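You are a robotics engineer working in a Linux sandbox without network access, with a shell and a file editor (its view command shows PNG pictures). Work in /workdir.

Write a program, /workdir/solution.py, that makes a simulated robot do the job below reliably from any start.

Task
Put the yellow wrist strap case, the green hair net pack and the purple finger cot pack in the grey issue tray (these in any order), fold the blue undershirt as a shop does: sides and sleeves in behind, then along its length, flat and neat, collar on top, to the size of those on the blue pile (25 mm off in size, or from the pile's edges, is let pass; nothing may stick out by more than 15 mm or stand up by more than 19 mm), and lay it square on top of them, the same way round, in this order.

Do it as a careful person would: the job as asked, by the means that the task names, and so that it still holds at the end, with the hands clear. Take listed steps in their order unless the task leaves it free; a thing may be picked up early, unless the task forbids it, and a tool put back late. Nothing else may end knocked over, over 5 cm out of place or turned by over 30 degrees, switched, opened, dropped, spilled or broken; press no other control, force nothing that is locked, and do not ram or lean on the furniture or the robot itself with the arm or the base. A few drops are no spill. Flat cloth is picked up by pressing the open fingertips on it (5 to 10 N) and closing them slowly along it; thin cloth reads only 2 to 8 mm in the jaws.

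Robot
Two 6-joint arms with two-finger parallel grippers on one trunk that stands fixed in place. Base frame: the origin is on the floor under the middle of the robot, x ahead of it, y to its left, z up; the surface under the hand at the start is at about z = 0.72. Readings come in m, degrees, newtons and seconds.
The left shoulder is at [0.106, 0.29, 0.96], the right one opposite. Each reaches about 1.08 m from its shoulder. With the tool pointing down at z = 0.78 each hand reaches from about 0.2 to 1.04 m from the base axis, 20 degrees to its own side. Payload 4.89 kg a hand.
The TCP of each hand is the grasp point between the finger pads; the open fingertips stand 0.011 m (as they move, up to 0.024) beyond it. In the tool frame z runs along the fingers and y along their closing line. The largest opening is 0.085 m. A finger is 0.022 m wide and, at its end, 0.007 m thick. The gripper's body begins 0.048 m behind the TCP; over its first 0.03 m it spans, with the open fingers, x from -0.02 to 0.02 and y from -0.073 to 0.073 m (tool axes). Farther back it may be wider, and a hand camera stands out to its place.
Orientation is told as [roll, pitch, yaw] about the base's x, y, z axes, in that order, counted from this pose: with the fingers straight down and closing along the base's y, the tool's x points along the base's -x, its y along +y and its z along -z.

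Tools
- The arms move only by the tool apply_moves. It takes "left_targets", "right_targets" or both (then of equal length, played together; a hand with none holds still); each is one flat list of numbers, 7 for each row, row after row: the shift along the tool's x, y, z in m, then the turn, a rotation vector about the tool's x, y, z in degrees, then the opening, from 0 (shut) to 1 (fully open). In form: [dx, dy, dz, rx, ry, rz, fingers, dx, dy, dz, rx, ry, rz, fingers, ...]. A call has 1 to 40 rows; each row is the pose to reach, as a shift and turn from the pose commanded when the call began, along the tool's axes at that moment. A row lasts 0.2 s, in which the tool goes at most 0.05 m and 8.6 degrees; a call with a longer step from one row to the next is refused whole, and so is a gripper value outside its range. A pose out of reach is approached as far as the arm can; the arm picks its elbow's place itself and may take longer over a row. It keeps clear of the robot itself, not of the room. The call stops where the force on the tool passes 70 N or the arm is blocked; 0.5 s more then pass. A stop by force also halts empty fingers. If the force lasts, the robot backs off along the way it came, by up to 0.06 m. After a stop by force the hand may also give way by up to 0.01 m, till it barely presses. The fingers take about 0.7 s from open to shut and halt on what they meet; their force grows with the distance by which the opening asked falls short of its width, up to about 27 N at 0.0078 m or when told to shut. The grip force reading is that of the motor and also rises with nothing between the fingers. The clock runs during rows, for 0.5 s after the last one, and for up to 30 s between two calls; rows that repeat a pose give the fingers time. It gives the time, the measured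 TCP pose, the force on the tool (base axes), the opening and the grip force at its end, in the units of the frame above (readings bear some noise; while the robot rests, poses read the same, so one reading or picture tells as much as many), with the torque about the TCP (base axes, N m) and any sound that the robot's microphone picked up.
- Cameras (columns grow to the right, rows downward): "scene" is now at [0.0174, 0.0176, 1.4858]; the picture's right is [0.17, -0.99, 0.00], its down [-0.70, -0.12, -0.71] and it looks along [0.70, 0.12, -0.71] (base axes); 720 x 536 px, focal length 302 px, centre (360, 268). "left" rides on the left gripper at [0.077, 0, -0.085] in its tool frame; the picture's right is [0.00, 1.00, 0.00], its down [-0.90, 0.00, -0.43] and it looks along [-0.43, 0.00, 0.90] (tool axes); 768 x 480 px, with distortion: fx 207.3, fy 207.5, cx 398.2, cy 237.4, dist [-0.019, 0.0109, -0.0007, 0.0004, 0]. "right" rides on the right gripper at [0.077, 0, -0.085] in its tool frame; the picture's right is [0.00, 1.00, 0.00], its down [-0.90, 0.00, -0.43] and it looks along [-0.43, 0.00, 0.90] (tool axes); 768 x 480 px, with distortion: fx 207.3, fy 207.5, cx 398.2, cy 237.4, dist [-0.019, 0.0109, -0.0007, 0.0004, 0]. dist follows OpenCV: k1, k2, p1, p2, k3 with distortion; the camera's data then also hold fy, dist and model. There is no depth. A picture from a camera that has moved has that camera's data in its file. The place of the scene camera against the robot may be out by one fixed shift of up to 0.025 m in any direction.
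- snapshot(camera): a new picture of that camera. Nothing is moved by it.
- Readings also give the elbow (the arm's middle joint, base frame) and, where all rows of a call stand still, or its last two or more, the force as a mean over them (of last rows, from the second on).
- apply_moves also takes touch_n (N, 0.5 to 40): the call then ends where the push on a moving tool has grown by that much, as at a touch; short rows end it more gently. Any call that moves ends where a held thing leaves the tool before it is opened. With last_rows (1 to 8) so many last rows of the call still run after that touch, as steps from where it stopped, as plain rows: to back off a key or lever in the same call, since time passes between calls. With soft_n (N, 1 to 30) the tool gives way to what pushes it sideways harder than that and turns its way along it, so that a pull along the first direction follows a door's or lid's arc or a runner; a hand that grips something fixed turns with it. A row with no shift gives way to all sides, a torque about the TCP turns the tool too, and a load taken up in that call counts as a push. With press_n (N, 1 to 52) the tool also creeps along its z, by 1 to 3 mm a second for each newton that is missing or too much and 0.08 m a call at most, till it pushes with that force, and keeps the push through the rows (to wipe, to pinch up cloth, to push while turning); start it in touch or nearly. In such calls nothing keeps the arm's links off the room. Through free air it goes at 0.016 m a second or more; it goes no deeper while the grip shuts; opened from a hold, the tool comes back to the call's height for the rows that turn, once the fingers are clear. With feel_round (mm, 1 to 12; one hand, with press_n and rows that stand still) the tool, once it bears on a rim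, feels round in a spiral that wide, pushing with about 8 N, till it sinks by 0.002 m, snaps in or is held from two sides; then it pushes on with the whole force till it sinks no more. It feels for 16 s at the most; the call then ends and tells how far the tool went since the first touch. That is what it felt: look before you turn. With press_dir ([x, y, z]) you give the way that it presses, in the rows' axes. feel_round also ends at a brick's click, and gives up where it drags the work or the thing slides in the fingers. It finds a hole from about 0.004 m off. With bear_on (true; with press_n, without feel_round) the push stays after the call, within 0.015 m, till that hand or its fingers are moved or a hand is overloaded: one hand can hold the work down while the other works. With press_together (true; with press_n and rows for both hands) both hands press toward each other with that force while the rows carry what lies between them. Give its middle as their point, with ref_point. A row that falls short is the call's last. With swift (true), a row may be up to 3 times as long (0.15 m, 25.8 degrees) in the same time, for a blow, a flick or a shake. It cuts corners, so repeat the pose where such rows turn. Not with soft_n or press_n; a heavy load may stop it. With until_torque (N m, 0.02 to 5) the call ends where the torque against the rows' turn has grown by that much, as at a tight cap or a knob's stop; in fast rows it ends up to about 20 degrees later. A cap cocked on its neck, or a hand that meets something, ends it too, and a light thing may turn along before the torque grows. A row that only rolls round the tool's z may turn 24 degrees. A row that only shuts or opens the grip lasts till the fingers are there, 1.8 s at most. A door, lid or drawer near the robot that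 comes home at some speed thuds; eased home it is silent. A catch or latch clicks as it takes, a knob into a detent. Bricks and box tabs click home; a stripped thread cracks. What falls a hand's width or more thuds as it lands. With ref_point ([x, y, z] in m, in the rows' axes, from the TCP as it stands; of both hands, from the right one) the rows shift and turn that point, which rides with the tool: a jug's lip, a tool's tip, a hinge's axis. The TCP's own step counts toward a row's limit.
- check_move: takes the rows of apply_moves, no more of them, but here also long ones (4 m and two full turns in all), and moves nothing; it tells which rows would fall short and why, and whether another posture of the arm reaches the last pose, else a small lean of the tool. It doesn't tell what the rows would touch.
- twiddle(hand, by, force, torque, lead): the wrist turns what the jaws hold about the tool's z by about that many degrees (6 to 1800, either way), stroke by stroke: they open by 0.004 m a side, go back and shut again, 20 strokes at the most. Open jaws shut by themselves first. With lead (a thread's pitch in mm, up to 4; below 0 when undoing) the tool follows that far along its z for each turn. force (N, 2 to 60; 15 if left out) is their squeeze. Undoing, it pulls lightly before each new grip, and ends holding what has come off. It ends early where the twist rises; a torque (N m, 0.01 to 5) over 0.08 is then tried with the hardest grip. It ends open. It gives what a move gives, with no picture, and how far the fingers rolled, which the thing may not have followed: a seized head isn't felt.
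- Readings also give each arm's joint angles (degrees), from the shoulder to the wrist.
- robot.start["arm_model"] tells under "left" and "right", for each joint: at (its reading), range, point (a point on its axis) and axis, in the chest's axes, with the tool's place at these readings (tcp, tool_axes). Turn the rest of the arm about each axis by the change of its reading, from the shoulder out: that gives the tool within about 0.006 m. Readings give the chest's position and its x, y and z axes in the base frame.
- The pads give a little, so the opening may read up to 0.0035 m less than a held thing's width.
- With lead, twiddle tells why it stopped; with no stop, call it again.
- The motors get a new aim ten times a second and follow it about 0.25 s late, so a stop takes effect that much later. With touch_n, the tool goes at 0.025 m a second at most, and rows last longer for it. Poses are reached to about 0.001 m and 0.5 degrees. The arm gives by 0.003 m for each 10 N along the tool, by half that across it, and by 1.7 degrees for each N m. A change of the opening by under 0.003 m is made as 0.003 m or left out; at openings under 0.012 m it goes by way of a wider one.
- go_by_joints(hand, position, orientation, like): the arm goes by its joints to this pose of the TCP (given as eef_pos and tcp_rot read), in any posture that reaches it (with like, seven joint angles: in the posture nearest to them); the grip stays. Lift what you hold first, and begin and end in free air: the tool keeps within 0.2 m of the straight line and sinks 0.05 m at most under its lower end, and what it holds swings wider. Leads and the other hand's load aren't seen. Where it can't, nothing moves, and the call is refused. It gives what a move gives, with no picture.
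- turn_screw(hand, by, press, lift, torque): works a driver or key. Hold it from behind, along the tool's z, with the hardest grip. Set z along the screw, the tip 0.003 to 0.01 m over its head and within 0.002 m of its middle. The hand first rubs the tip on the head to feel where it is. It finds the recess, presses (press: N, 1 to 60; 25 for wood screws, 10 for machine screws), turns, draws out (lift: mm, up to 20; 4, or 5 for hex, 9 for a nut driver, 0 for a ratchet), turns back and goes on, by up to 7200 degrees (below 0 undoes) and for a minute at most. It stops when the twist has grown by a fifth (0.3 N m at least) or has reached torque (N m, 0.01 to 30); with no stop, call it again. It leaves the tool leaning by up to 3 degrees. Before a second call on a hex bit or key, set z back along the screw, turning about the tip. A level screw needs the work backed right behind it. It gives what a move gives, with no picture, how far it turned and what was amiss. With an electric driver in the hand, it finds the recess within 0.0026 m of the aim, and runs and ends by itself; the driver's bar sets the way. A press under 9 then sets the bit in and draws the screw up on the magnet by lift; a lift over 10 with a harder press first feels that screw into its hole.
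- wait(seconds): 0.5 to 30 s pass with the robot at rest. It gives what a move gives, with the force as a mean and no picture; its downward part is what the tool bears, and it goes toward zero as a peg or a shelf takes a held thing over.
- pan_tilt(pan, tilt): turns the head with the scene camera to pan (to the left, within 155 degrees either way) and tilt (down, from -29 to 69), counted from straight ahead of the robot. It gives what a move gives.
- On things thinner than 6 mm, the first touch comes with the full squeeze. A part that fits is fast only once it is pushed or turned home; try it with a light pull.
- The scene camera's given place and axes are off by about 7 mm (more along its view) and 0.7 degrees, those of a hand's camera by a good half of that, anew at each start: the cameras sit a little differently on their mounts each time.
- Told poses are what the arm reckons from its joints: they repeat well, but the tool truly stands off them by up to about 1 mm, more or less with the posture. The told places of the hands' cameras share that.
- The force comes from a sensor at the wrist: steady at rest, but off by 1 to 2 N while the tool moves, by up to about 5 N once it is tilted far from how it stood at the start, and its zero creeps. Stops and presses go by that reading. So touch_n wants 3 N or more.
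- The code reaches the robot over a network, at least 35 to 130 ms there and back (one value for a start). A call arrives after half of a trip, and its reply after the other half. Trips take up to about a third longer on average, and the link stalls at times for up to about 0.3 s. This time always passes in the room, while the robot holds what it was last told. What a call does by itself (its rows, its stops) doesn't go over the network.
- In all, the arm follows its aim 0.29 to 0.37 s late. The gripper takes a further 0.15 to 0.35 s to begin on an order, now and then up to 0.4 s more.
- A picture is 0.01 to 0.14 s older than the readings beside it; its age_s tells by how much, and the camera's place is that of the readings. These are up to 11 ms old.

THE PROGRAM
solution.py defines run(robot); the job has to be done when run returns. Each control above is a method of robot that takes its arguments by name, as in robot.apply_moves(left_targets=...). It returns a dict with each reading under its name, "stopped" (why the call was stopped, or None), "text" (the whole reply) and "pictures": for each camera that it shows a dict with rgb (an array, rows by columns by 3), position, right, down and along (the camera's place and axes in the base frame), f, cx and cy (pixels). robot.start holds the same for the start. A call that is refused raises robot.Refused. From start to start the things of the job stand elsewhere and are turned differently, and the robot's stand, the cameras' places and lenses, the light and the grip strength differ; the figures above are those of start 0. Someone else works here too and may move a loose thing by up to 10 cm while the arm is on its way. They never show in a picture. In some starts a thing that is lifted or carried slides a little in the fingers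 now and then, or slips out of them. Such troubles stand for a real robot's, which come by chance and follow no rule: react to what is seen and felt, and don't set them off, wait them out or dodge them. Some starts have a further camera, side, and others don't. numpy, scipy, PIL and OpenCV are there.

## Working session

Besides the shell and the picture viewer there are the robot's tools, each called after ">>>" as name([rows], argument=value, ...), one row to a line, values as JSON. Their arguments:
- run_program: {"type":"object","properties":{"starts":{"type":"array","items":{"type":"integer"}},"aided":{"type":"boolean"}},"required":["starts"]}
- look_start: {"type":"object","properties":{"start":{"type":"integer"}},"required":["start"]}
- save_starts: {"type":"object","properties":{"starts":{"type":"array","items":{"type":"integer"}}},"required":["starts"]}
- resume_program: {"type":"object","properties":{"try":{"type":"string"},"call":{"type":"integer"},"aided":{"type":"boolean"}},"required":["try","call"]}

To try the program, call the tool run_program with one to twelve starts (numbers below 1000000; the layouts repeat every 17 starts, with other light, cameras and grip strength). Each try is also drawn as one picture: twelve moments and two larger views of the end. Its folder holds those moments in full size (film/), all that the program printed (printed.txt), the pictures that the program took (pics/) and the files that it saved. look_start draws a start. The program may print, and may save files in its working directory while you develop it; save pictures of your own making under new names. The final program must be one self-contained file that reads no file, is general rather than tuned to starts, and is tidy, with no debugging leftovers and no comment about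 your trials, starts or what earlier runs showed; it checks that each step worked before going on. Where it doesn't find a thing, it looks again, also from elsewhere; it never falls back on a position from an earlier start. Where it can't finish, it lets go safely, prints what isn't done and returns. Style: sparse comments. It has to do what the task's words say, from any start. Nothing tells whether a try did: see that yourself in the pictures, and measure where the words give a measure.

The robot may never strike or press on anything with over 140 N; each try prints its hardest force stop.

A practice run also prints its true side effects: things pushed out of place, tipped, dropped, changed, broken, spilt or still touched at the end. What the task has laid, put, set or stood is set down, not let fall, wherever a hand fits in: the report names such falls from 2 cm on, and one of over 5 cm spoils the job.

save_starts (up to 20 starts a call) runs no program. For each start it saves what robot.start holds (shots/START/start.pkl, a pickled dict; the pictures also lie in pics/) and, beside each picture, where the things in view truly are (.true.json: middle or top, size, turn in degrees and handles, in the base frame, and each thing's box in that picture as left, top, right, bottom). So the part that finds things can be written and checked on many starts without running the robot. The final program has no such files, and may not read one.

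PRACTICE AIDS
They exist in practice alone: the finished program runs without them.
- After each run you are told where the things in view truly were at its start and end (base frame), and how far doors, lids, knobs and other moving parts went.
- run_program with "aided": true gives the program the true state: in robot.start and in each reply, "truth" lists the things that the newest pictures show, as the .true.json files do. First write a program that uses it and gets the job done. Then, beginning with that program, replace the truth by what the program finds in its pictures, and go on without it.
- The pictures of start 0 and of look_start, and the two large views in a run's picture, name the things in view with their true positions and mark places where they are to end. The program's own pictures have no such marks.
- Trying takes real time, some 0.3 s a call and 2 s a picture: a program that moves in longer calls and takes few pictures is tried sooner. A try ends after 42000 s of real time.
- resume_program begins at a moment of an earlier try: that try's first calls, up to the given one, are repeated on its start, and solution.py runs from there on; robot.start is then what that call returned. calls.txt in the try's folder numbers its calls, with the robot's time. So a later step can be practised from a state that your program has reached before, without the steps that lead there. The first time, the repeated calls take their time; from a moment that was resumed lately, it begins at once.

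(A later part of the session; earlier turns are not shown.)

```bash
cd /workdir; cat parts/a_core.py parts/e_cloth.py
```

```text
import contextlib
import functools
import itertools
import math

import cv2
import numpy as np
from scipy import ndimage, optimize
from scipy.spatial import cKDTree
from scipy.spatial.distance import cdist
from scipy.spatial.transform import Rotation

HANDS = ("left", "right")
SIDE = {"left": 1, "right": -1}
OTHER = {"left": "right", "right": "left"}
UP = np.array([0.0, 0.0, 1.0])
SPAN = np.array([-1.0, 1.0])
TOOL_DOWN = np.diag([-1.0, 1.0, -1.0])
CUBE = np.array([[x, y, z] for z in (1, -1) for x, y in ((-1, 1), (-1, -1), (1, -1), (1, 1))], float)
JAW = 0.085
TABLE_HEIGHT, TABLE_WIDTH, WALL_GAP = 0.72, 1.4, 0.012
UPPER_ARM, FOREARM, WRIST_OFFSET, WRIST_LINK, TOOL_LINK = 0.425, 0.392, 0.134, 0.1, 0.242


class Trouble(Exception):
    """A step did not work."""


class Missed(Trouble):
    """A grip found no cloth, so the shirt still lies as it did."""


# ---------------------------------------------------------------- geometry

def norm(v):
    return float(np.linalg.norm(v))


def unit(v):
    return np.asarray(v, float) / max(norm(v), 1e-9)


def heading(v):
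    return math.degrees(math.atan2(v[1], v[0]))


def direction(degrees):
    return np.array([math.cos(math.radians(degrees)), math.sin(math.radians(degrees))])


def across(v):
    return np.array([-v[1], v[0]])


def wrap(angle, period=360.0):
    return (angle + period / 2) % period - period / 2


def at(xy, z):
    return np.array([xy[0], xy[1], z], float)


def turn(axis, degrees):
    return Rotation.from_rotvec(unit(axis) * degrees, degrees=True).as_matrix()


def tool(yaw=0.0, lean=0.0):
    """Fingers down, then tipped by `lean` toward the heading `yaw`; the jaws close across it."""
    return turn(UP, yaw) @ turn([0, 1, 0], -lean) @ TOOL_DOWN


def tip_drop(axes, width):
    """How far the lowest point of the fingers lies under the TCP."""
    reach = 0.0245 - 0.057 + math.sqrt(0.057 ** 2 - (width / 2 - 0.005) ** 2)
    return reach * -axes[2, 2] + 0.011 * abs(axes[2, 0]) + width / 2 * abs(axes[2, 1])


# ---------------------------------------------------------------- arms

class Pose:
    def __init__(self, p, axes, width):
        self.p, self.axes, self.width = np.array(p, float), axes, width

    def but(self, p=None, axes=None, width=None, by=0.0):
        return Pose(np.add(self.p if p is None else p, by),
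                    self.axes if axes is None else axes,
                    self.width if width is None else width)

    def yaw(self):
        x, y, _ = self.axes.T
        return heading([y[1] - x[0], -y[0] - x[1]])

    def turn_to(self, other):
        return Rotation.from_matrix(self.axes.T @ other.axes).as_rotvec(degrees=True)

    def spin_to(self, other):
        """The tipping of the fingers (about x and y) and then the roll about them that lead to the other pose."""
        z = self.axes.T @ other.axes[:, 2]
        tipping = unit(np.cross(UP, z)) * heading([z[2], norm(z[:2])])
        return tipping + UP * heading(other.axes[:, 0] @ self.axes @ turn(tipping, norm(tipping)))

    def toward(self, other, f, spin):
        return Pose(self.p + (other.p - self.p) * f,
                    self.axes @ turn(at(spin, 0), norm(spin[:2]) * f) @ turn(UP, spin[2] * f),
                    self.width + (other.width - self.width) * f)

    def solids(self, slack=0.0):
        """The gripper as boxes, each given by its corners."""
        half, tip = self.width / 2, tip_drop(TOOL_DOWN, self.width)
        parts = (([0, half + 0.005, tip - 0.019], [0.0125, 0.007, 0.021]),
                 ([0, half + 0.011, tip - 0.027], [0.011, 0.008, 0.02]),
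                 ([0, half + 0.018, tip - 0.056], [0.018, 0.017, 0.019]),
                 ([0, half * 0.7 + 0.022, tip - 0.08], [0.02, 0.03, 0.016]),
                 ([0, 0.015, -0.08], [0.034, 0.025, 0.012]))
        return [self.p + (np.multiply(middle, [1, side, 1]) + CUBE * np.add(size, slack)) @ self.axes.T
                for side in (1, -1) for middle, size in parts]


class Arms:
    """Queues rows for both hands, in the table's frame: x from its front edge, z from its top."""

    def __init__(self, robot):
        self.robot = robot
        self.reading = robot.start
        self.walls, self.obstacles = SPAN * math.inf, []
        self.clear()
        self.set_frame(UP * TABLE_HEIGHT, np.eye(3))

    def clear(self):
        self.queue = {h: [] for h in HANDS}

    def set_frame(self, origin, frame):
        self.origin, self.frame = origin, frame
        chest = np.array(self.reading["chest position"])
        self.base = {h: self.local(chest + [0.06, 0.42 * SIDE[h], 0.0]) for h in HANDS}
        self.sent = {h: self.measured(h) for h in HANDS}

    def local(self, point):
        return (np.asarray(point) - self.origin) @ self.frame

    def measured(self, hand):
        axes = Rotation.from_euler("xyz", self.reading[hand + "_tcp_rot"], degrees=True).as_matrix()
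        return Pose(self.local(self.reading[hand + "_eef_pos"]), self.frame.T @ axes @ TOOL_DOWN,
                    min(self.width(hand), JAW))

    def width(self, hand):
        return self.reading[hand + "_gripper_width"]

    def squeezes(self, hand):
        return self.reading[hand + "_finger_force"] > 4 and self.width(hand) > self.pose(hand).width + 0.0003

    def force(self, hand):
        return self.reading[hand + "_wrist_force"] @ self.frame

    def pose(self, hand):
        return self.queue[hand][-1] if self.queue[hand] else self.sent[hand]

    def bearing(self, hand, xy):
        """Heading of the arm's plane when the hand stands over xy."""
        v = np.asarray(xy)[:2] - self.base[hand][:2]
        return heading(v) + SIDE[hand] * math.degrees(math.asin(min(1.0, WRIST_OFFSET / norm(v))))

    def links(self, hand, p, axes, slack=1.0):
        """The arm's joints from the shoulder to the TCP, or None if the pose is out of reach."""
        base, side, z = self.base[hand], SIDE[hand], axes[:, 2]
        wrist = p - TOOL_LINK * z
        if norm((wrist - base)[:2]) < 0.2:
            return None
        out = at(direction(self.bearing(hand, wrist)), 0)
        pitch = at(across(out), 0)
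        if abs(z @ pitch) > 0.94:
            return None
        link = unit(np.cross(z, pitch))
        knuckle = wrist - WRIST_LINK * link
        r, h = (knuckle - base) @ out, knuckle[2] - base[2]
        cos = (r * r + h * h - UPPER_ARM ** 2 - FOREARM ** 2) / (2 * UPPER_ARM * FOREARM)
        if not -0.88 - 0.03 * slack < cos < 0.975 + 0.024 * slack:
            return None
        bend = math.acos(cos)
        lift = math.atan2(r, h) - math.atan2(FOREARM * math.sin(bend), UPPER_ARM + FOREARM * cos)
        nod = math.degrees(lift + bend + math.atan2(link[2], link @ out))
        if not (-1.6 < lift < 1.9 and -60 < nod < 268 + 6 * slack and axes[:, 0] @ link < 0.985):
            return None
        elbow = base + UPPER_ARM * (out * math.sin(lift) + UP * math.cos(lift))
        inward = -side * WRIST_OFFSET * pitch
        return np.array([base, base + inward, elbow + inward, elbow, knuckle - inward, knuckle, wrist, p])

    def roll(self, hand, pose):
        z = pose.axes[:, 2]
        link = np.cross(z, at(direction(self.bearing(hand, pose.p - TOOL_LINK * z) + 90), 0))
        return heading([-pose.axes[:, 0] @ link, pose.axes[:, 1] @ link])

    def reaches(self, hand, pose):
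        if self.links(hand, pose.p, pose.axes, 0.0) is None:
            return False
        balls = self.balls(hand, pose)
        return self.wall_gap(balls) > 0.016 and (balls[:80, 2] - balls[:80, 3]).min() > 0

    def overlap(self, pose, steepness=10.0):
        """How far the gripper would have to rise to clear the obstacles, whose sides count as slopes."""
        points = np.vstack(pose.solids())
        return max([(box.height - steepness * (box.outside(points) - 0.015).clip(0) - points[:, 2]).max()
                    for box in self.obstacles] + [-1.0])

    def wall_gap(self, balls):
        return ((self.walls - balls[:, 1:2]) * SPAN - balls[:, 3:]).min()

    def balls(self, hand, pose):
        """The arm as a chain of balls (x, y, z, radius), or None if the pose is out of reach."""
        links = self.links(hand, pose.p, pose.axes)
        if links is None:
            return None
        base, shoulder, upper, elbow, fore, knuckle, wrist, _ = links
        beyond = lambda a, b: a + 0.028 * unit(a - b)
        on_tool = lambda *v: pose.p + pose.axes @ v
        half = 0.035 + pose.width / 5
        starts, ends, radii = map(np.array, zip(
            (base, beyond(shoulder, base), 0.06), (shoulder, upper, 0.058), (beyond(upper, elbow), elbow, 0.06),
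            (elbow, fore, 0.042), (beyond(fore, knuckle), knuckle, 0.042), (beyond(knuckle, wrist), wrist, 0.042),
            (on_tool(0, 0, -0.27), on_tool(0, 0, -0.1), 0.042),
            (on_tool(0.04, 0, -0.12), on_tool(0.08, 0, -0.095), 0.022),
            (on_tool(0, -half, -0.075), on_tool(0, half, -0.075), 0.024),
            (on_tool(0, 0, -0.05), on_tool(0, 0, 0.01), 0.015)))
        return np.c_[np.linspace(starts, ends, 10, axis=1).reshape(-1, 3), np.repeat(radii, 10)]

    def gap(self, poses, walls=True):
        """Free space between the arms and to the walls; negative also if a pose is out of reach."""
        a, b = (self.balls(h, poses[h]) for h in HANDS)
        if a is None or b is None:
            return -1.0
        between = (cdist(a[:, :3], b[:, :3]) - a[:, 3:] - b[:, 3]).min()
        return min(between, self.wall_gap(a), self.wall_gap(b)) if walls else between

    def go(self, goals, speed=0.5, rows=1):
        """Queues straight moves that begin and end together."""
        if len(goals) > 1:
            self.level()
        spins = {}
        for hand, goal in goals.items():
            start = self.pose(hand)
            spins[hand] = start.spin_to(goal)
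            if abs(self.roll(hand, goal) - self.roll(hand, start) - spins[hand][2]) > 180:
                spins[hand][2] -= math.copysign(360, spins[hand][2])
            rows = max(rows, math.ceil(norm(goal.p - start.p) / (0.2 * speed)),
                       math.ceil(norm(spins[hand]) / (8.4 if speed < 0.25 else 20)))
        for hand, goal in goals.items():
            start = self.pose(hand)
            self.queue[hand] += [start.toward(goal, (i + 1) / rows, spins[hand]) for i in range(rows)]

    def move(self, hand, p=None, axes=None, width=None, by=0.0, speed=0.5, rows=1):
        self.go({hand: self.pose(hand).but(p, axes, width, by)}, speed, rows)

    def clearance(self):
        """The least gap between the arms over the queued rows."""
        return min((self.gap({h: (self.queue[h][row:] + [self.pose(h)])[0] for h in HANDS})
                    for row in range(max(map(len, self.queue.values())))), default=1.0)

    def travel(self, goals, speed=0.6):
        """Queues a way through free air on which the arms keep apart."""
        self.level()
        before, best = self.queue, (-math.inf, None)
        singly = [{h: goal} for h, goal in goals.items()]
        upright = {}
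        for hand, goal in goals.items():
            middle = (self.pose(hand).p + goal.p) / 2
            out = (middle - self.base[hand])[:2]
            middle = at(self.base[hand][:2] + unit(out) * np.clip(norm(out), 0.5, 0.75), max(middle[2], 0.2))
            upright[hand] = Pose(middle, tool(self.bearing(hand, middle)), goal.width)
        for way in ([goals], singly, singly[::-1], [upright, goals], [upright] + singly, [upright] + singly[::-1]):
            self.queue = {h: list(rows) for h, rows in before.items()}
            for leg in way:
                self.go(leg, speed)
                self.level()
            best = max(best, (self.clearance(), self.queue), key=lambda b: b[0])
            if best[0] > min(0.03, self.gap(self.sent), self.gap({h: self.pose(h) for h in HANDS})) - 0.002:
                break
        self.queue = best[1]

    def settle(self, goals):
        """Runs what is queued and comes to rest in these poses."""
        for _ in range(2):
            self.travel(goals)
            self.level(1)
            if not self.play():
                return
        raise Trouble("a move was stopped")

    def level(self, extra=0):
        count = max(map(len, self.queue.values())) + extra
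        for hand in HANDS:
            self.queue[hand] += [self.pose(hand)] * (count - len(self.queue[hand]))

    def play(self, **options):
        """Runs the queued rows; gives the reason if they were stopped."""
        hands = [h for h in HANDS if self.queue[h]]
        self.level()
        clearance, queue = self.clearance(), self.queue
        self.clear()
        if clearance < min(0.006, self.gap(self.sent) - 0.002):
            raise Trouble("a move is out of reach or brings the arms too close together")
        for first in range(0, len(queue["left"]), 40):
            call, swift = dict(options), False
            for hand in hands:
                start, poses = self.sent[hand], queue[hand][first:first + 40]
                call[hand + "_targets"] = [
                    float(x) for q in poses
                    for x in (*(start.axes.T @ (q.p - start.p)), *start.turn_to(q), np.clip(q.width / JAW, 0, 1))]
                swift |= any(norm(b.p - a.p) > 0.0495 or norm(a.turn_to(b)) > 8.5
                             for a, b in zip([start] + poses, poses))
            if swift:
                call["swift"] = True
            self.reading = self.robot.apply_moves(**call)
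            stopped = self.reading["stopped"]
            for hand in hands:
                aim, real = queue[hand][first:first + 40][-1], self.measured(hand)
                if norm(aim.turn_to(real)) > 4:
                    aim = real.but(width=aim.width)
                elif stopped or "press_n" in options or norm(aim.p - real.p) > 0.02:
                    aim = aim.but(real.p)
                self.sent[hand] = aim
            if stopped:
                return stopped
        return None


# ---------------------------------------------------------------- handling cloth

PRESS, GIVE = 8.0, 0.0003
FINGERTIP = 0.024
EXTRA_TILTS = sorted(itertools.product(itertools.product((0, -12, 12, -26, 26), repeat=2), repeat=2), key=norm)


def retried(step):
    """Repeats a step whose grip finds no cloth."""
    def attempt(*args):
        for _ in range(2):
            with contextlib.suppress(Missed):
                return step(*args)
        return step(*args)
    return attempt


class Hands:
    """Picks up, carries and lets go of cloth. Points are those of the fingertips."""

    def __init__(self, arms):
        self.arms = arms

    def tip(self, hand):
        pose = self.arms.pose(hand)
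        return pose.p + FINGERTIP * pose.axes[:, 2]

    def span(self):
        return norm(self.tip("left") - self.tip("right"))

    def yaw(self, hand):
        return self.arms.pose(hand).yaw()

    def eased(self, hand, tip, axes, width):
        """The pose with the fingertips there that leans the least from these axes, or None."""
        outward = at(direction(self.arms.bearing(hand, tip)), 0)
        for lean in sorted(range(-48, 91, 3), key=abs):
            leaning = turn(np.cross(outward, UP), lean) @ axes
            pose = Pose(tip - FINGERTIP * leaning[:, 2], leaning, width)
            if leaning[2, 2] < tip[2] - 0.5 and all(self.arms.reaches(hand, pose.but(by=m * outward)) for m in SPAN * 0.012):
                return pose
        return None

    def carrying(self, hand, tip, yaw, tilt=(0.0, 0.0), width=0.0):
        """`tilt` tips the fingers that way by that many degrees, as far as the walls allow."""
        for aside in (0, 15, 30, 45) if np.abs(self.arms.walls - tip[1]).min() < 0.4 else (0,):
            lean = np.add(tilt, [0, aside * SIDE[hand]])
            pose = self.eased(hand, np.array(tip), turn(at(-across(lean), 0), norm(lean)) @ tool(yaw), width)
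            if pose:
                return pose
        return None

    def haul(self, goals, speed=0.24):
        """Queues straight moves, raised where they pass the tray or the pile."""
        arms = self.arms
        if None in goals.values():
            raise Trouble("the hands do not reach far enough to handle the shirt")
        arms.level()
        first = len(arms.queue["left"])
        arms.go(goals, speed)
        for hand in goals:
            arms.queue[hand][first:] = map(self.raised, arms.queue[hand][first:])

    def raised(self, pose):
        sunk = tip_drop(pose.axes, pose.width) - pose.p[2]
        return pose.but(by=max(0.0, sunk, self.arms.overlap(pose, 1.5) + 0.004) * UP)

    def carry(self, left, right, speed=0.24, tilt=0.0, splay=0.0):
        """Moves both hands, their jaws square to the line between them, tipped forward and inward."""
        line, best = heading(np.subtract(right, left)), (-math.inf, {"left": None})

        @functools.cache
        def option(hand, extra):
            tip, inward = left if hand == "left" else right, at(SIDE[hand] * direction(line), 0)
            attitude = (self.yaw(hand) + wrap(line - self.yaw(hand), 90),
                        np.broadcast_to(tilt, 2)[HANDS.index(hand)] * direction(line + 90) + splay * inward[:2] + extra)
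            pose = self.carrying(hand, tip, *attitude)
            if pose and pose.axes[:, 2] @ inward > 0:
                pose = self.carrying(hand, tip + FINGERTIP * (pose.axes[:, 2] @ inward) * inward, *attitude)
            return pose and self.raised(pose)

        for extras in EXTRA_TILTS:
            poses = {h: option(h, extra) for h, extra in zip(HANDS, extras)}
            if all(poses.values()):
                best = max(best, (self.arms.gap(poses, False), poses), key=lambda b: b[0])
            if best[0] > 0.025:
                break
        self.haul(best[1], speed)

    def free(self, hand, pose):
        return self.arms.reaches(hand, pose.but(by=-0.01 * UP)) and self.arms.overlap(pose) < 0.008

    def touching(self, hand, xy, yaw, width, floor=0.0):
        for spin, lean in itertools.product((0, 25, -25, 50, -50, 90, -90), (0, 10, -10, 20, -20, 30, -30, 40, -40)):
            axes = tool(yaw + spin, lean)
            pose = Pose(at(xy - 0.02 * axes[:2, 2], floor - 0.0005 + tip_drop(axes, width)), axes, width)
            if self.free(hand, pose) and self.arms.reaches(hand, pose.but(by=0.085 * UP)):
                return pose
        raise Trouble(f"the {hand} hand cannot get at the cloth at {np.round(xy, 2)}")

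    def descend(self, poses):
        arms = self.arms
        arms.go({h: pose.but(by=0.008 * UP) for h, pose in poses.items()}, 0.16)
        arms.go(poses)

    def press(self, poses):
        """Sets the open fingertips down; gives the poses in which they press hard enough."""
        arms = self.arms
        arms.travel({h: pose.but(by=0.085 * UP) for h, pose in poses.items()})
        self.descend(poses)
        for _ in range(5):
            arms.play()
            missing = {h: PRESS - arms.force(h)[2] for h in poses}
            pressed = {h: arms.pose(h).but(by=-GIVE * missing[h] * UP) for h in poses}
            if max(missing.values()) < 3:
                break
            arms.go(pressed)
        return pressed

    def pinch(self, poses):
        """Presses the open fingertips on flat cloth and shuts them along it."""
        arms, pressed = self.arms, self.press(poses)
        for part in (0.8, 0.5, 0.0) if max(pose.width for pose in poses.values()) > 0.052 else (0.0,):
            for hand, pose in pressed.items():
                rise = tip_drop(pose.axes, pose.width * part) - tip_drop(pose.axes, pose.width)
                arms.move(hand, pose.p + rise * UP, width=pose.width * part)
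        self.check_grip(poses, poses)

    def slide(self, hand, xy, way, yaw, floor):
        """Slides what lies under the open fingertips."""
        arms = self.arms
        arms.go(self.press({hand: self.touching(hand, xy, yaw, 0.07, floor)}))
        arms.move(hand, by=at(way, 0), speed=0.1)
        arms.play(press_n=PRESS, press_dir=(-UP @ arms.pose(hand).axes).tolist())
        arms.move(hand, by=0.06 * UP, speed=0.2)

    def scooping(self, hand, corner, headings, depth=0.04, thickness=0.005, floor=0.0):
        """Ways in which one fingertip stays on the cloth while the other sweeps its corner up against it."""
        ways, corner = [], np.maximum(corner, [0.026, -1])
        for rank, inward in enumerate(headings):
            for lean in (0, 10, -10, 20, -20):
                poses = []
                for width in np.linspace(depth + 0.012, 0.7 * thickness, 5):
                    tilt = math.degrees(math.asin(min(thickness / width, 0.57)))
                    cos, sin = direction(tilt)
                    axes = turn(at(direction(inward - 90), 0), tilt) @ tool(wrap(inward + 90, 180), lean)
                    middle = at(corner + direction(inward) * (depth - width * cos / 2),
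                                floor - 0.0015 + (0.007 + width / 2) * sin + 0.011 * abs(axes[2, 0]))
                    poses.append(Pose(middle - tip_drop(TOOL_DOWN, width) * axes[:, 2], axes, width))
                upright = self.carrying(hand, middle + 0.006 * UP, poses[0].yaw(), lean * direction(poses[0].yaw()))
                if upright and all(self.free(hand, pose) for pose in poses):
                    poses[-1].width = 0.0
                    ways.append((abs(lean) + 12 * rank, [poses[0].but(by=0.07 * UP)] + poses + [upright]))
        if not ways:
            raise Trouble(f"the {hand} hand cannot get at the corner at {np.round(corner, 2)}")
        return ways

    def scoop(self, options):
        """One hand after the other scoops and stands upright again, in ways that leave room between the arms."""
        arms = self.arms

        def cost(choice):
            poses, gap = {h: arms.pose(h) for h in HANDS} | {h: way[0] for h, (_, way) in zip(options, choice)}, 0.03
            for hand, (_, way) in zip(options, choice):
                for poses[hand] in (way[0], *way[-2:]):
                    gap = min(gap, arms.gap(poses, False))
            return sum(rank for rank, _ in choice) - 2000 * gap

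        ways = {h: way for h, (_, way) in zip(options, min(itertools.product(*options.values()), key=cost))}
        arms.travel({h: way[0] for h, way in ways.items()})
        for hand, way in ways.items():
            self.descend({hand: way[1]})
            arms.level(1)
            for pose in way[2:-1]:
                arms.go({hand: pose}, rows=2)
            self.check_grip([hand], ways)
            arms.go({hand: way[-1]}, 0.2)
            arms.level()

    def holds(self, hand):
        return self.arms.pose(hand).width == 0 and self.arms.width(hand) >= 0.0008

    def check(self, hands=HANDS):
        """Runs what is queued, and makes sure that these hands hold cloth."""
        arms = self.arms
        stopped = arms.play()
        if max(map(arms.width, hands)) > 0.012:
            arms.level(2)
            arms.play()
        if stopped or not all(map(self.holds, hands)):
            raise Trouble("a move was stopped" if stopped else "the cloth is not in the jaws")

    def check_grip(self, hands, to_open):
        try:
            self.check(hands)
        except Trouble as trouble:
            self.release(to_open)
            raise Missed(trouble) from None

    def stretch(self, least, most):
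        """Draws the hands apart till the cloth between them is taut; gives its length."""
        for _ in range(2):
            line = self.tip("left") - self.tip("right")
            self.check()
            step = unit(line) * (most - norm(line)) / 2
            self.arms.go({h: self.arms.pose(h).but(by=step * SIDE[h]) for h in HANDS}, 0.2)
            self.arms.play(touch_n=3)
            self.check()
            if self.span() > least:
                return self.span()
        raise Trouble("the hands do not hold the shirt by its ends")

    def tension(self):
        return (self.arms.force("right") - self.arms.force("left")) @ unit(self.tip("left") - self.tip("right")) / 2

    def glide(self, ways, width, speed):
        """Shifts the fingertips as far as they reach; the hands keep their attitude where they can."""
        def goal(hand, way):
            for tip in np.linspace(self.tip(hand) + way, self.tip(hand), 5):
                pose = (self.eased(hand, tip, self.arms.pose(hand).axes, width)
                        or self.carrying(hand, tip, self.yaw(hand), width=width))
                if pose:
                    return pose
            return None

        self.haul({h: goal(h, way) for h, way in ways.items()}, speed)

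    def release(self, hands=HANDS):
        """Opens, draws the fingers out from under the cloth and lifts them."""
        arms = self.arms
        arms.level()
        arms.go({h: arms.pose(h).but(width=0.035, by=0.012 * abs(arms.pose(h).axes[2, 1]) * UP) for h in hands})
        self.glide({h: at(-0.05 * arms.pose(h).axes[:, 2], 0.008) for h in hands}, 0.035, 0.15)
        self.glide({h: 0.075 * UP for h in hands}, 0.035, 0.24)
        arms.level()

    def wipe_off(self, hands, way):
        """Lets go of an edge and strokes it flat with the inner fingers."""
        arms = self.arms
        arms.go({h: arms.pose(h).but(width=arms.width(h) + 0.01) for h in hands})
        self.glide({h: way + 0.012 * abs(arms.pose(h).axes[2, 1]) * UP for h in hands}, 0.028, 0.08)
        self.release(hands)
```

```bash
cd /workdir; cat parts/b_see.py parts/g_run.py
```

```text
# ---------------------------------------------------------------- pictures

# Ranges of ln(B/R) and of ln(G/sqrt(RB)) after white balance.
HUES = {
    "blue": ((0.25, 1.3), (-0.16, 0.2)),
    "yellow": ((-9.0, -0.55), (0.05, 9.0)),
    "green": ((-0.4, 9.0), (0.24, 9.0)),
    "purple": ((0.0, 9.0), (-9.0, -0.22)),
}
PACKS = ("yellow", "green", "purple")
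PACK_HEIGHT, TRAY_HEIGHT, TRAY_FLOOR = 0.028, 0.035, 0.004
TOP_SEAM = 0.33
BALL = np.vstack([CUBE / 3 ** 0.5, np.eye(3), -np.eye(3)]) * 1.2


def disc(radius):
    return cv2.getStructuringElement(cv2.MORPH_ELLIPSE, (2 * radius + 1,) * 2)


def grown(mask, radius):
    return cv2.dilate(mask.astype(np.uint8), disc(radius)) > 0


def opened(mask, radius):
    return cv2.morphologyEx(mask.astype(np.uint8), cv2.MORPH_OPEN, disc(radius)) > 0


def blobs(mask, least):
    """The connected parts of at least that many pixels, the largest first."""
    count, labels, stats, _ = cv2.connectedComponentsWithStats(mask.astype(np.uint8))
    order = sorted(range(1, count), key=lambda i: -stats[i, cv2.CC_STAT_AREA])
    return [labels == i for i in order if stats[i, cv2.CC_STAT_AREA] >= least]


def border(mask):
    contours, _ = cv2.findContours(mask.astype(np.uint8), cv2.RETR_EXTERNAL, cv2.CHAIN_APPROX_NONE)
    return max(contours, key=cv2.contourArea)[:, 0]


def hull(points):
    return points[cv2.convexHull(points.astype(np.float32), returnPoints=False)[:, 0]]


def outside(polygon, points):
    """How far the points lie outside a convex, counter-clockwise polygon."""
    sides = np.roll(polygon, -1, axis=0) - polygon
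    normals = sides[:, ::-1] * [1, -1] / np.linalg.norm(sides, axis=1, keepdims=True).clip(1e-9)
    return (points @ normals.T - (polygon * normals).sum(axis=1)).max(axis=-1)


class Box:
    """Stands on the table; its length runs along the heading `yaw`."""

    def __init__(self, x, y, yaw, length, width, height):
        self.xy, self.yaw, self.length, self.width, self.height = np.array([x, y]), yaw, length, width, height

    @classmethod
    def around(cls, points, height):
        (x, y), (a, b), yaw = cv2.minAreaRect((points * 1000).astype(np.float32))
        return cls(x / 1000, y / 1000, wrap(yaw + 90 * (b > a), 180), max(a, b) / 1000, min(a, b) / 1000, height)

    def placed(self, xy, yaw):
        return Box(*xy, yaw, self.length, self.width, self.height)

    def point(self, along, aside):
        return self.xy + along * direction(self.yaw) + aside * direction(self.yaw + 90)

    def corners(self):
        return np.array([self.point(a * self.length / 2, b * self.width / 2) for a, b, _ in CUBE[:4]])

    def outside(self, points):
        return outside(self.corners(), np.asarray(points)[..., :2])

    def shadow(self, eye):
        """What the box hides of the table from that eye."""
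        foot = self.corners()
        return hull(np.vstack([foot, eye[:2] + (foot - eye[:2]) * eye[2] / (eye[2] - self.height)]))


class Camera:
    """A picture and the place it was taken from; `shift` and `spin`, in the camera's axes, correct that place."""

    def __init__(self, arms, name, picture, shift=np.zeros(3), spin=np.zeros(3)):
        self.arms, self.name, self.picture = arms, name, picture
        self.rgb = cv2.GaussianBlur(np.float32(picture["rgb"]), (0, 0), 0.6) + 2
        self.axes = np.array([picture[k] for k in ("right", "down", "along")]) @ arms.frame
        self.eye = arms.local(picture["position"]) + shift @ self.axes
        self.axes = Rotation.from_rotvec(spin).as_matrix().T @ self.axes

    def project(self, points):
        c = self.picture
        q = (points - np.float32(self.eye)) @ np.float32(self.axes.T)
        x, y = (np.clip(q[..., i] / q[..., 2].clip(0.003), -6, 6) for i in (0, 1))
        k1, k2, p1, p2, k3 = [0.0] * 5 if c.get("dist") is None else c["dist"]
        r = np.minimum(x * x + y * y, 6)
        x, y = x * k + 2 * p1 * x * y + p2 * (r + 2 * x * x), y * k + 2 * p2 * x * y + p1 * (r + 2 * y * y)
        return np.stack([c["f"] * x + c["cx"], (c.get("fy") or c["f"]) * y + c["cy"]], -1).astype(np.float32)

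    def mount_error(self):
        """The shift that makes the outline of the hand's own open fingertips fit its picture."""
        pose = self.arms.measured(self.name)
        half, tip = pose.width / 2, tip_drop(TOOL_DOWN, pose.width)
        pad = np.array([[0.011, half + 0.007, tip], [0.011, half, tip], [-0.011, half, tip],
                        [-0.011, half, tip - 0.035]])
        rim = np.linspace(pad[:-1], pad[1:], 8, axis=1)[:, 1:-1]
        rim = pose.p + np.vstack([rim, rim * [1, -1, 1]]) @ pose.axes.T
        sides = self.project(rim[:, -1]) - self.project(rim[:, 0])
        normals = np.array([across(unit(v)) * (1 if i < 3 else -1) for i, v in enumerate(sides)])
        slope = np.dstack(np.gradient(cv2.GaussianBlur(np.sqrt(self.rgb.max(axis=2)), (0, 0), 1.2))[::-1])
        best = np.zeros(3)
        for step in (0.0015, 0.0003):
            shifts = best + np.mgrid[-7:8, -7:8, -13:14].reshape(3, -1).T * step
            pixels = self.project(rim.reshape(-1, 3) - (shifts @ self.axes)[:, None])
            rise = cv2.remap(slope, pixels, None, cv2.INTER_LINEAR) * np.repeat(normals, rim.shape[1], axis=0)
            best = shifts[rise.sum(axis=(1, 2)).argmax()]
        return best

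    def robot_mask(self):
        mask = np.zeros(self.rgb.shape[:2], np.uint8)
        solids = []
        for hand in HANDS:
            pose = self.arms.measured(hand)
            slack = 0.0 if hand == self.name else 0.008 if self.name in HANDS else 0.03
            solids += pose.solids(slack)
            balls = self.arms.balls(hand, pose)
            for ball in [] if balls is None else balls[:60 if hand == self.name else 90]:
                solids.append(ball[:3] + BALL * (ball[3] + slack))
        for solid in solids:
            if (solid.mean(axis=0) - self.eye) @ self.axes[2] > 0.01:
                cv2.fillConvexPoly(mask, hull(self.project(solid)).astype(np.int32), 1)
        return mask


class View:
    """A picture, redrawn as a map of the table, or of the plane at the height `floor`."""

    def __init__(self, camera, x=(-0.1, 0.76), y=(-1.0, 0.8), step=0.002, floor=0.0):
        self.camera, self.eye, self.step = camera, camera.eye - floor * UP, step
        self.corner = np.array([x[0], y[0]])
        self.grid = np.stack(np.meshgrid(np.arange(*x, step), np.arange(*y, step)), -1).astype(np.float32)
        pixels = camera.project(np.insert(self.grid, 2, floor, axis=2))
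        self.seen = cv2.remap(1 - camera.robot_mask(), pixels, None, cv2.INTER_NEAREST) > 0
        rgb = cv2.remap(camera.rgb, pixels, None, cv2.INTER_LINEAR, borderMode=cv2.BORDER_REPLICATE)
        bright = rgb[::4, ::4][self.seen[::4, ::4]]
        if len(bright) < 100:
            raise Trouble(f"the {camera.name} camera does not see the table")
        bright = bright[bright.min(axis=1) >= np.percentile(bright.min(axis=1), 65)]
        self.rgb = rgb / np.median(bright, axis=0)
        red, green, blue = cv2.split(np.log(cv2.GaussianBlur(self.rgb, (0, 0), 0.7)))
        self.cool, self.verdant = blue - red, green - (red + blue) / 2
        self.light = self.rgb.mean(axis=2)

    def mask(self, colour):
        (a, b), (c, d) = HUES[colour]
        return self.seen & (a < self.cool) & (self.cool < b) & (c < self.verdant) & (self.verdant < d) & (self.light > 0.1)

    def sample(self, image, points):
        cells = (np.asarray(points) - self.corner) / self.step
        return ndimage.map_coordinates(np.float32(image), np.moveaxis(cells[..., ::-1], -1, 0), order=1)

    def behind(self, xy, height):
        """Where on the map a point at that height shows."""
        return self.eye[:2] + (xy - self.eye[:2]) / (1 - height / self.eye[2])

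    def before(self, xy, height):
        return self.eye[:2] + (xy - self.eye[:2]) * (1 - height / self.eye[2])

    def outline(self, mask):
        """The mask's border on the table, and where it is a true edge of the thing."""
        cells = border(mask)
        return self.corner + cells * self.step, ~grown(~self.seen, 2)[cells[:, 1], cells[:, 0]]

    def covered_by(self, box, margin):
        return outside(box.shadow(self.eye), self.grid) < margin

    def fit_box(self, mask, height):
        """The box whose outline the mask shows, and the misfit."""
        solid = cv2.fillConvexPoly(np.zeros(mask.shape, np.uint8), hull(np.argwhere(mask)[:, ::-1]), 1)
        points, true = self.outline((solid > 0) & self.seen)
        if true.mean() < 0.85:
            return None, math.inf
        guess = Box.around(self.before(points, height / 2), height)

        def misfit(values):
            return outside(Box(*values, height).shadow(self.eye), points[true][::2]) + self.step / 2

        fit = min((optimize.least_squares(misfit, start, loss="soft_l1", f_scale=0.002,
                                          x_scale=[1, 1, 1000, 1, 1], max_nfev=30)
                   for start in ([*guess.xy, guess.yaw + spin, guess.length, guess.width]
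                                 for spin in (0, 45, 90, -45))), key=lambda fit: fit.cost)
        return Box.around(Box(*fit.x, height).corners(), height), float(np.abs(fit.fun).mean())

    def sharpen(self, box, image, reach):
        """Moves each side of the box's top to where the image rises most steeply outward."""
        offsets, fits = np.arange(-reach, reach, 0.0005), []
        for yaw in box.yaw + np.arange(-5, 5.1, 0.5):
            strength, ends = 0.0, []
            for k, (size, span) in enumerate([(box.length, box.width), (box.width, box.length)] * 2):
                normal = direction(yaw + 90 * k)
                side = box.xy + np.linspace(-0.4, 0.4, 25)[:, None] * span * across(normal)
                points = self.behind(side + (size / 2 + offsets)[:, None, None] * normal, box.height)
                rise = ndimage.gaussian_filter1d(self.sample(image, points), 2, axis=0, order=1)
                rise = (rise * (self.sample(self.seen, points).min(axis=0) > 0.5)).mean(axis=1) - 1e-6 * np.abs(offsets)
                strength += rise.max()
                ends.append(size / 2 + offsets[rise.argmax()])
            xy = box.xy + (direction(yaw) * (ends[0] - ends[2]) + direction(yaw + 90) * (ends[1] - ends[3])) / 2
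            fits.append((strength, Box(*xy, yaw, ends[0] + ends[2], ends[1] + ends[3], box.height)))
        return max(fits, key=lambda fit: fit[0])[1]


def find_edge(view, headings):
    """A table's edge: its strength, the heading of its inward normal and its offset along that."""
    things = grown(opened(view.mask("blue"), 2), 8)
    level = cv2.GaussianBlur(np.where(view.seen & ~things, view.rgb.min(axis=2), np.nan), (0, 0), 1.2)
    slope = np.nan_to_num(np.stack(np.gradient(level)[::-1], -1))
    strong = np.linalg.norm(slope, axis=2) > 0.006
    points, slope = view.grid[strong], slope[strong]
    best = (0.0, None, None)
    for angle in headings:
        depth, rise = points @ direction(angle), slope @ direction(angle)
        votes = ndimage.gaussian_filter1d(np.histogram(depth, 2000, (-1, 1), weights=rise)[0], 3)
        best = max(best, (votes.max(), angle, votes.argmax() / 1000 - 0.9995), key=lambda b: b[0])
    return best


def find_pack(view, colour):
    mask = view.mask(colour) & (view.grid[..., 0] > (0.007 if colour == "green" else -0.05))
    for blob in blobs(grown(mask, 2), 0.0008 / view.step ** 2)[:3]:
        box, misfit = view.fit_box(blob & mask, PACK_HEIGHT)
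        if misfit < 0.004 and 0.055 < box.length < 0.11 and 0.018 < box.width < 0.068:
            return box
    return None


def find_tray(view):
    table = cv2.medianBlur(np.uint8(np.where(view.seen & (view.grid[..., 0] > 0), view.light, 1).clip(0, 2) * 120), 151)
    dark = view.seen & (view.light * 120 < 0.6 * table) & (view.grid[..., 0] > 0.01)
    for colour in HUES:
        dark &= ~grown(opened(view.mask(colour), 2), 8 if colour == "blue" else 2) & ~view.mask(colour)
    dark = opened(dark, 1)
    for blob in blobs(grown(dark, 3), 1500)[:5]:
        box, misfit = view.fit_box(blob & dark, TRAY_HEIGHT)
        if misfit < 0.006 and 0.17 < box.length < 0.26 and 0.11 < box.width < 0.18:
            return view.sharpen(box, np.log(np.minimum(view.rgb.max(axis=2), 0.85)), 0.02)
    return None


def find_pile(view, height, near=None):
    """The pile's top shirt, headed toward its collar."""
    blue = view.mask("blue") & (not near or view.covered_by(near, 0.03))
    fits = [view.fit_box(grown(blob, 4) & blue, height) for blob in blobs(opened(ndimage.binary_fill_holes(blue), 8), 10000)]
    box, misfit = min(fits + [(None, math.inf)], key=lambda fit: fit[1])
    if misfit > 0.004:
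        return None
    rough = np.abs(ndimage.gaussian_laplace(view.light, 1.5))
    patch = np.mgrid[0.012:0.06:0.002, -0.06:0.06:0.002].reshape(2, -1).T
    ends = np.array([[box.point(end * (box.length / 2 - a), b) for a, b in patch] for end in (1, -1)])
    marks = view.sample(rough, view.behind(ends, height)).mean(axis=1)
    box.yaw = wrap(box.yaw + 180 * marks.argmax())
    return box


class Outline:
    """The outline of the shirt on the table, clockwise."""

    def __init__(self, view, pile):
        parts = blobs(opened(view.mask("blue"), 1) & ~view.covered_by(pile, 0.014), 0.015 / view.step ** 2)
        if not parts:
            raise Trouble("the shirt is not to be seen")
        self.view, self.mask = view, ndimage.binary_fill_holes(parts[0])
        points, true = view.outline(self.mask)
        self.points = view.before(ndimage.gaussian_filter1d(points, 1, axis=0, mode="wrap"), 0.004)[true]
        if len(self.points) < 100:
            raise Trouble("the shirt is hidden")

    def extreme(self, angle):
        return self.points[(self.points @ direction(angle)).argmax()]

    def inward(self, point, radius=0.05):
        """The heading from a point of the outline into the cloth."""
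        near = self.mask & (np.linalg.norm(self.view.grid - point, axis=2) < radius)
        return heading(self.view.grid[near].mean(axis=0) - point)

    def edge(self, point, angle):
        """Where the outline is last crossed on the way from a point along a heading."""
        way, offsets = direction(angle), self.points - point
        ahead = offsets[np.abs(offsets @ across(way)) < 0.005] @ way
        if not len(ahead):
            raise Trouble("an edge of the shirt is not to be seen")
        return point + ahead.max() * way

    def inside(self, point, inward, depth):
        """The place that deep inside the edge which runs by the point."""
        return self.edge(point + 0.05 * inward, heading(-inward)) + depth * inward

    def shoulders(self):
        """The near and far corner beside the collar, once both sides are folded in."""
        top = self.extreme(90)[1]
        x = self.points[self.points[:, 1] > top - 0.1, 0].mean()
        sides = np.array([self.edge(np.array([x, top - 0.08]), angle) for angle in (180, 0)])
        end = np.array([self.edge(point, 90) for point in np.linspace(*sides, 24)[2:-2]])
        return np.c_[sides[:, 0], np.polyval(np.polyfit(*end.T, 1), sides[:, 0]) - 0.016]

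    def onward(self, angle, sense=1):
        """The outline from its corner toward that heading on, and how far it has got from there."""
        points = self.points[::sense]
        points = np.roll(points, -(points @ direction(angle)).argmax(), axis=0)
        return points, np.maximum.accumulate(np.linalg.norm(points - points[0], axis=1))

    def straight_edge(self, angle, sense, length):
        """The heading of the edge that begins at the corner toward `angle`, or NaN if it is not straight that far."""
        points, reach = self.onward(angle, sense)
        edge = points[reach < length] - points[0]
        straight = norm(edge[-1]) > 0.7 * length and np.abs(edge @ across(unit(edge[-1]))).max() < 0.016
        return heading(edge[-1]) if straight else math.nan

    def collar(self):
        """The right and the left end of a collar that points to the robot."""
        axis = heading(self.extreme(128) - self.extreme(222)) + 90
        for off in (0, 4, -4, 8, -8):
            right, left = self.extreme(axis + off + 9), self.extreme(axis + off - 9)
            if 0.11 < norm(left - right) < 0.17:
                return right, left
        raise Trouble("the collar does not lie free")

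    def sleeve(self, angle):
        """The tip of the sleeve that points along the heading, and the end of its top seam at the neck."""
        points, reach = self.onward(angle)
        options = [i for i in np.flatnonzero(np.abs(reach - TOP_SEAM + 0.02) < 0.065) if i < len(points) - 12]
        if not options:
            raise Trouble("no sleeve lies spread out")
        neck = max(options, key=lambda i: (points[i] - points[i - 12]) @ across(unit(points[i + 12] - points[i - 12])))
        bulge = (points[:neck] - points[0]) @ across(unit(points[neck] - points[0]))
        if bulge.min() < -0.02 or bulge.max() > 0.05:
            raise Trouble("no sleeve lies spread out")
        return points[0], points[neck]

    def shows_front(self):
        """Whether the deep arc of the collar's front begins where the near sleeve's top seam ends."""
        arc = self.sleeve(165)[1] + [0.07, 0.0] + [direction(angle) * [0.088, 0.098] for angle in range(212, 250, 2)]
        shifts = np.mgrid[-4:5, -4:5].reshape(2, -1).T * 0.002
        lines = ndimage.gaussian_laplace(np.log(self.view.light), 1.5)
        return self.view.sample(lines, arc + shifts[:, None]).mean(axis=1).max() > 0.008


class Relief:
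    """Heights over the pile's top, from pictures taken side by side; the cells run along and across the pile."""

    STEP = 0.00125

    def __init__(self, cameras, pile):
        self.cells = np.moveaxis(np.mgrid[-0.23:0.23:self.STEP, -0.19:0.19:self.STEP], 0, -1)
        self.half = np.array([pile.length, pile.width]) / 2
        xy = np.float32(pile.point(self.cells[..., :1], self.cells[..., 1:]))
        blur = lambda image, sigma: cv2.GaussianBlur(image, (0, 0), sigma)
        layers = [np.dstack([np.log(np.float32(c.picture["rgb"]).mean(axis=2) + 2), 1 - c.robot_mask()]) for c in cameras]

        def likeness(height):
            grains = []
            for camera, layer in zip(cameras, layers):
                pixels = camera.project(np.insert(xy, 2, pile.height + height, axis=2))
                grey, seen = cv2.split(cv2.remap(layer, pixels, None, cv2.INTER_CUBIC))
                grain = (blur(grey, 0.8) - blur(grey, 3)) * (blur(seen, 3) > 0.99)
                grains.append(grain / np.sqrt(blur(grain ** 2, 3) + 1e-6))
            return blur(sum(a * b for a, b in itertools.combinations(grains, 2)) * (grains[1] != 0), 5)

        heights = np.arange(-0.03, 0.08, 0.002)
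        scores = ndimage.gaussian_filter1d(np.array([likeness(h) for h in heights]), 0.7, axis=0)
        self.height = heights[cv2.medianBlur(np.uint8(scores.argmax(axis=0)), 13)]
        views = [View(camera, *(pile.xy[:, None] + 0.4 * SPAN)) for camera in cameras]

        def blue_part(height, mask=True):
            for view in views:
                mask &= view.sample(view.mask("blue") | ~view.seen, view.behind(xy, pile.height + height)) > 0.5
            for blob in blobs(opened(mask, 4), 0.03 / self.STEP ** 2):
                return blob
            raise Trouble("the shirt is not to be seen on the pile")

        self.cloth = blue_part(self.height[..., None], (scores.max(axis=0) > 0.5) & (self.height > 0.005))
        self.silhouette = blue_part(0.0)
        grey = cv2.remap(layers[1][..., 0], cameras[1].project(np.dstack([xy, pile.height + self.height])), None, cv2.INTER_LINEAR)
        chest = (np.abs(self.cells - [-0.02, 0]) < [0.06, 0.08]).all(axis=2)
        self.printed = (cv2.morphologyEx(blur(grey, 1), cv2.MORPH_BLACKHAT, disc(12))[chest] > 0.2).mean() > 0.025

    def lumps(self, limit):
        """The places that stand higher than that, the highest first."""
        height, found = self.height * ~grown(~self.cloth, 4), []
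        while height.max() > limit:
            found.append(self.cells[np.unravel_index(cv2.blur(height, (3, 3)).argmax(), height.shape)])
            height[np.linalg.norm(self.cells - found[-1], axis=2) < 0.045] = 0
        return found

    def corner(self, side):
        cells = self.cells[self.cloth]
        return cells[(cells @ [1, side]).argmax()]

    def top_edge(self, mask, aside):
        return self.cells[mask & (np.abs(self.cells[..., 1] - aside) < 0.008), 0].max(initial=0.1)

    def seams(self):
        """Places along the shoulder seams, from both corners inward."""
        asides = [self.corner(side)[1] - side * depth for side in SPAN for depth in (0.004, 0.026, 0.048)]
        return [np.array([self.top_edge(self.cloth, aside) - 0.011, aside]) for aside in asides]

    def shortfalls(self):
        """For each shoulder that lies short of the pile's corner, a place on it and the stroke that draws it there."""
        strokes = []
        for side in SPAN:
            corner = self.corner(side)
            aside = corner[1] - 0.022 * side
            top = self.top_edge(self.cloth, aside)
            goal = max(self.half[0], self.top_edge(self.silhouette, aside)) - 0.004
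            short = np.clip([goal - top, self.half[1] - 0.002 - side * corner[1]], 0, [0.022, 0.012])
            if norm(short) > 0.007:
                strokes.append((np.array([top - 0.02, aside]), (short + 0.003 * unit(short)) * [1, side]))
        return strokes

    def edges(self, mask):
        """How far the mask reaches beyond the pile's edges: [[near, right], [far, left]]."""
        return np.percentile(self.cells[mask], (0.3, 99.7), axis=0) * SPAN[:, None] - self.half

    def overhang(self):
        return self.edges(self.silhouette).max()


# ---------------------------------------------------------------- the job

class Job:
    def __init__(self, robot):
        self.robot, self.bench, self.packs = robot, Bench(robot), None

    def attempt(self, step, what):
        try:
            step()
            self.bench.arms.play()
            return True
        except (Trouble, self.robot.Refused) as trouble:
            print(f"Not done: {what} ({trouble}).")
            self.bench.arms.clear()
            return False

    def stow_packs(self):
        self.bench.find_table()
        self.bench.find_pile()
        self.packs = Packs(self.bench)
        self.packs.stow()

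    def move_tray(self, place):
        if place and not self.packs.move_tray(place):
            raise Trouble("the tray does not follow the hand")
        self.withdraw()

    def withdraw(self):
        """Sets down what a hand still holds, and takes both hands away."""
        arms = self.bench.arms
        for hand in HANDS:
            if arms.squeezes(hand):
                with contextlib.suppress(Trouble):
                    arms.move(hand, at(arms.pose(hand).p, 0.03), speed=0.2)
                    arms.play(touch_n=4)
                arms.move(hand, width=arms.width(hand) + 0.01)
                arms.play()
        for hand in HANDS:
            arms.move(hand, by=max(0.0, 0.15 - arms.pose(hand).p[2]) * UP)
        arms.travel({hand: self.bench.resting(hand) for hand in HANDS})

    def do_shirt(self):
        shirt, what = Shirt(self.bench), "the undershirt folded and laid on the pile"
        if not self.attempt(shirt.check_reach, what):
            return
        self.attempt(lambda: self.move_tray(self.packs.parking()), "the tray out of the undershirt's way")
        if not self.attempt(shirt.fold_and_lay, what):
            self.attempt(shirt.put_down, "the undershirt back on the table")
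        self.attempt(shirt.push_pile_home, "the pile back in its place")
        self.attempt(lambda: self.move_tray(self.packs.home), "the tray back in its place")

    def do(self):
        if self.attempt(self.stow_packs, "the packs into the tray, and so the undershirt too"):
            self.do_shirt()
        if self.bench.left_end:
            self.attempt(self.withdraw, "the hands back at rest")


def run(robot):
    Job(robot).do()
```

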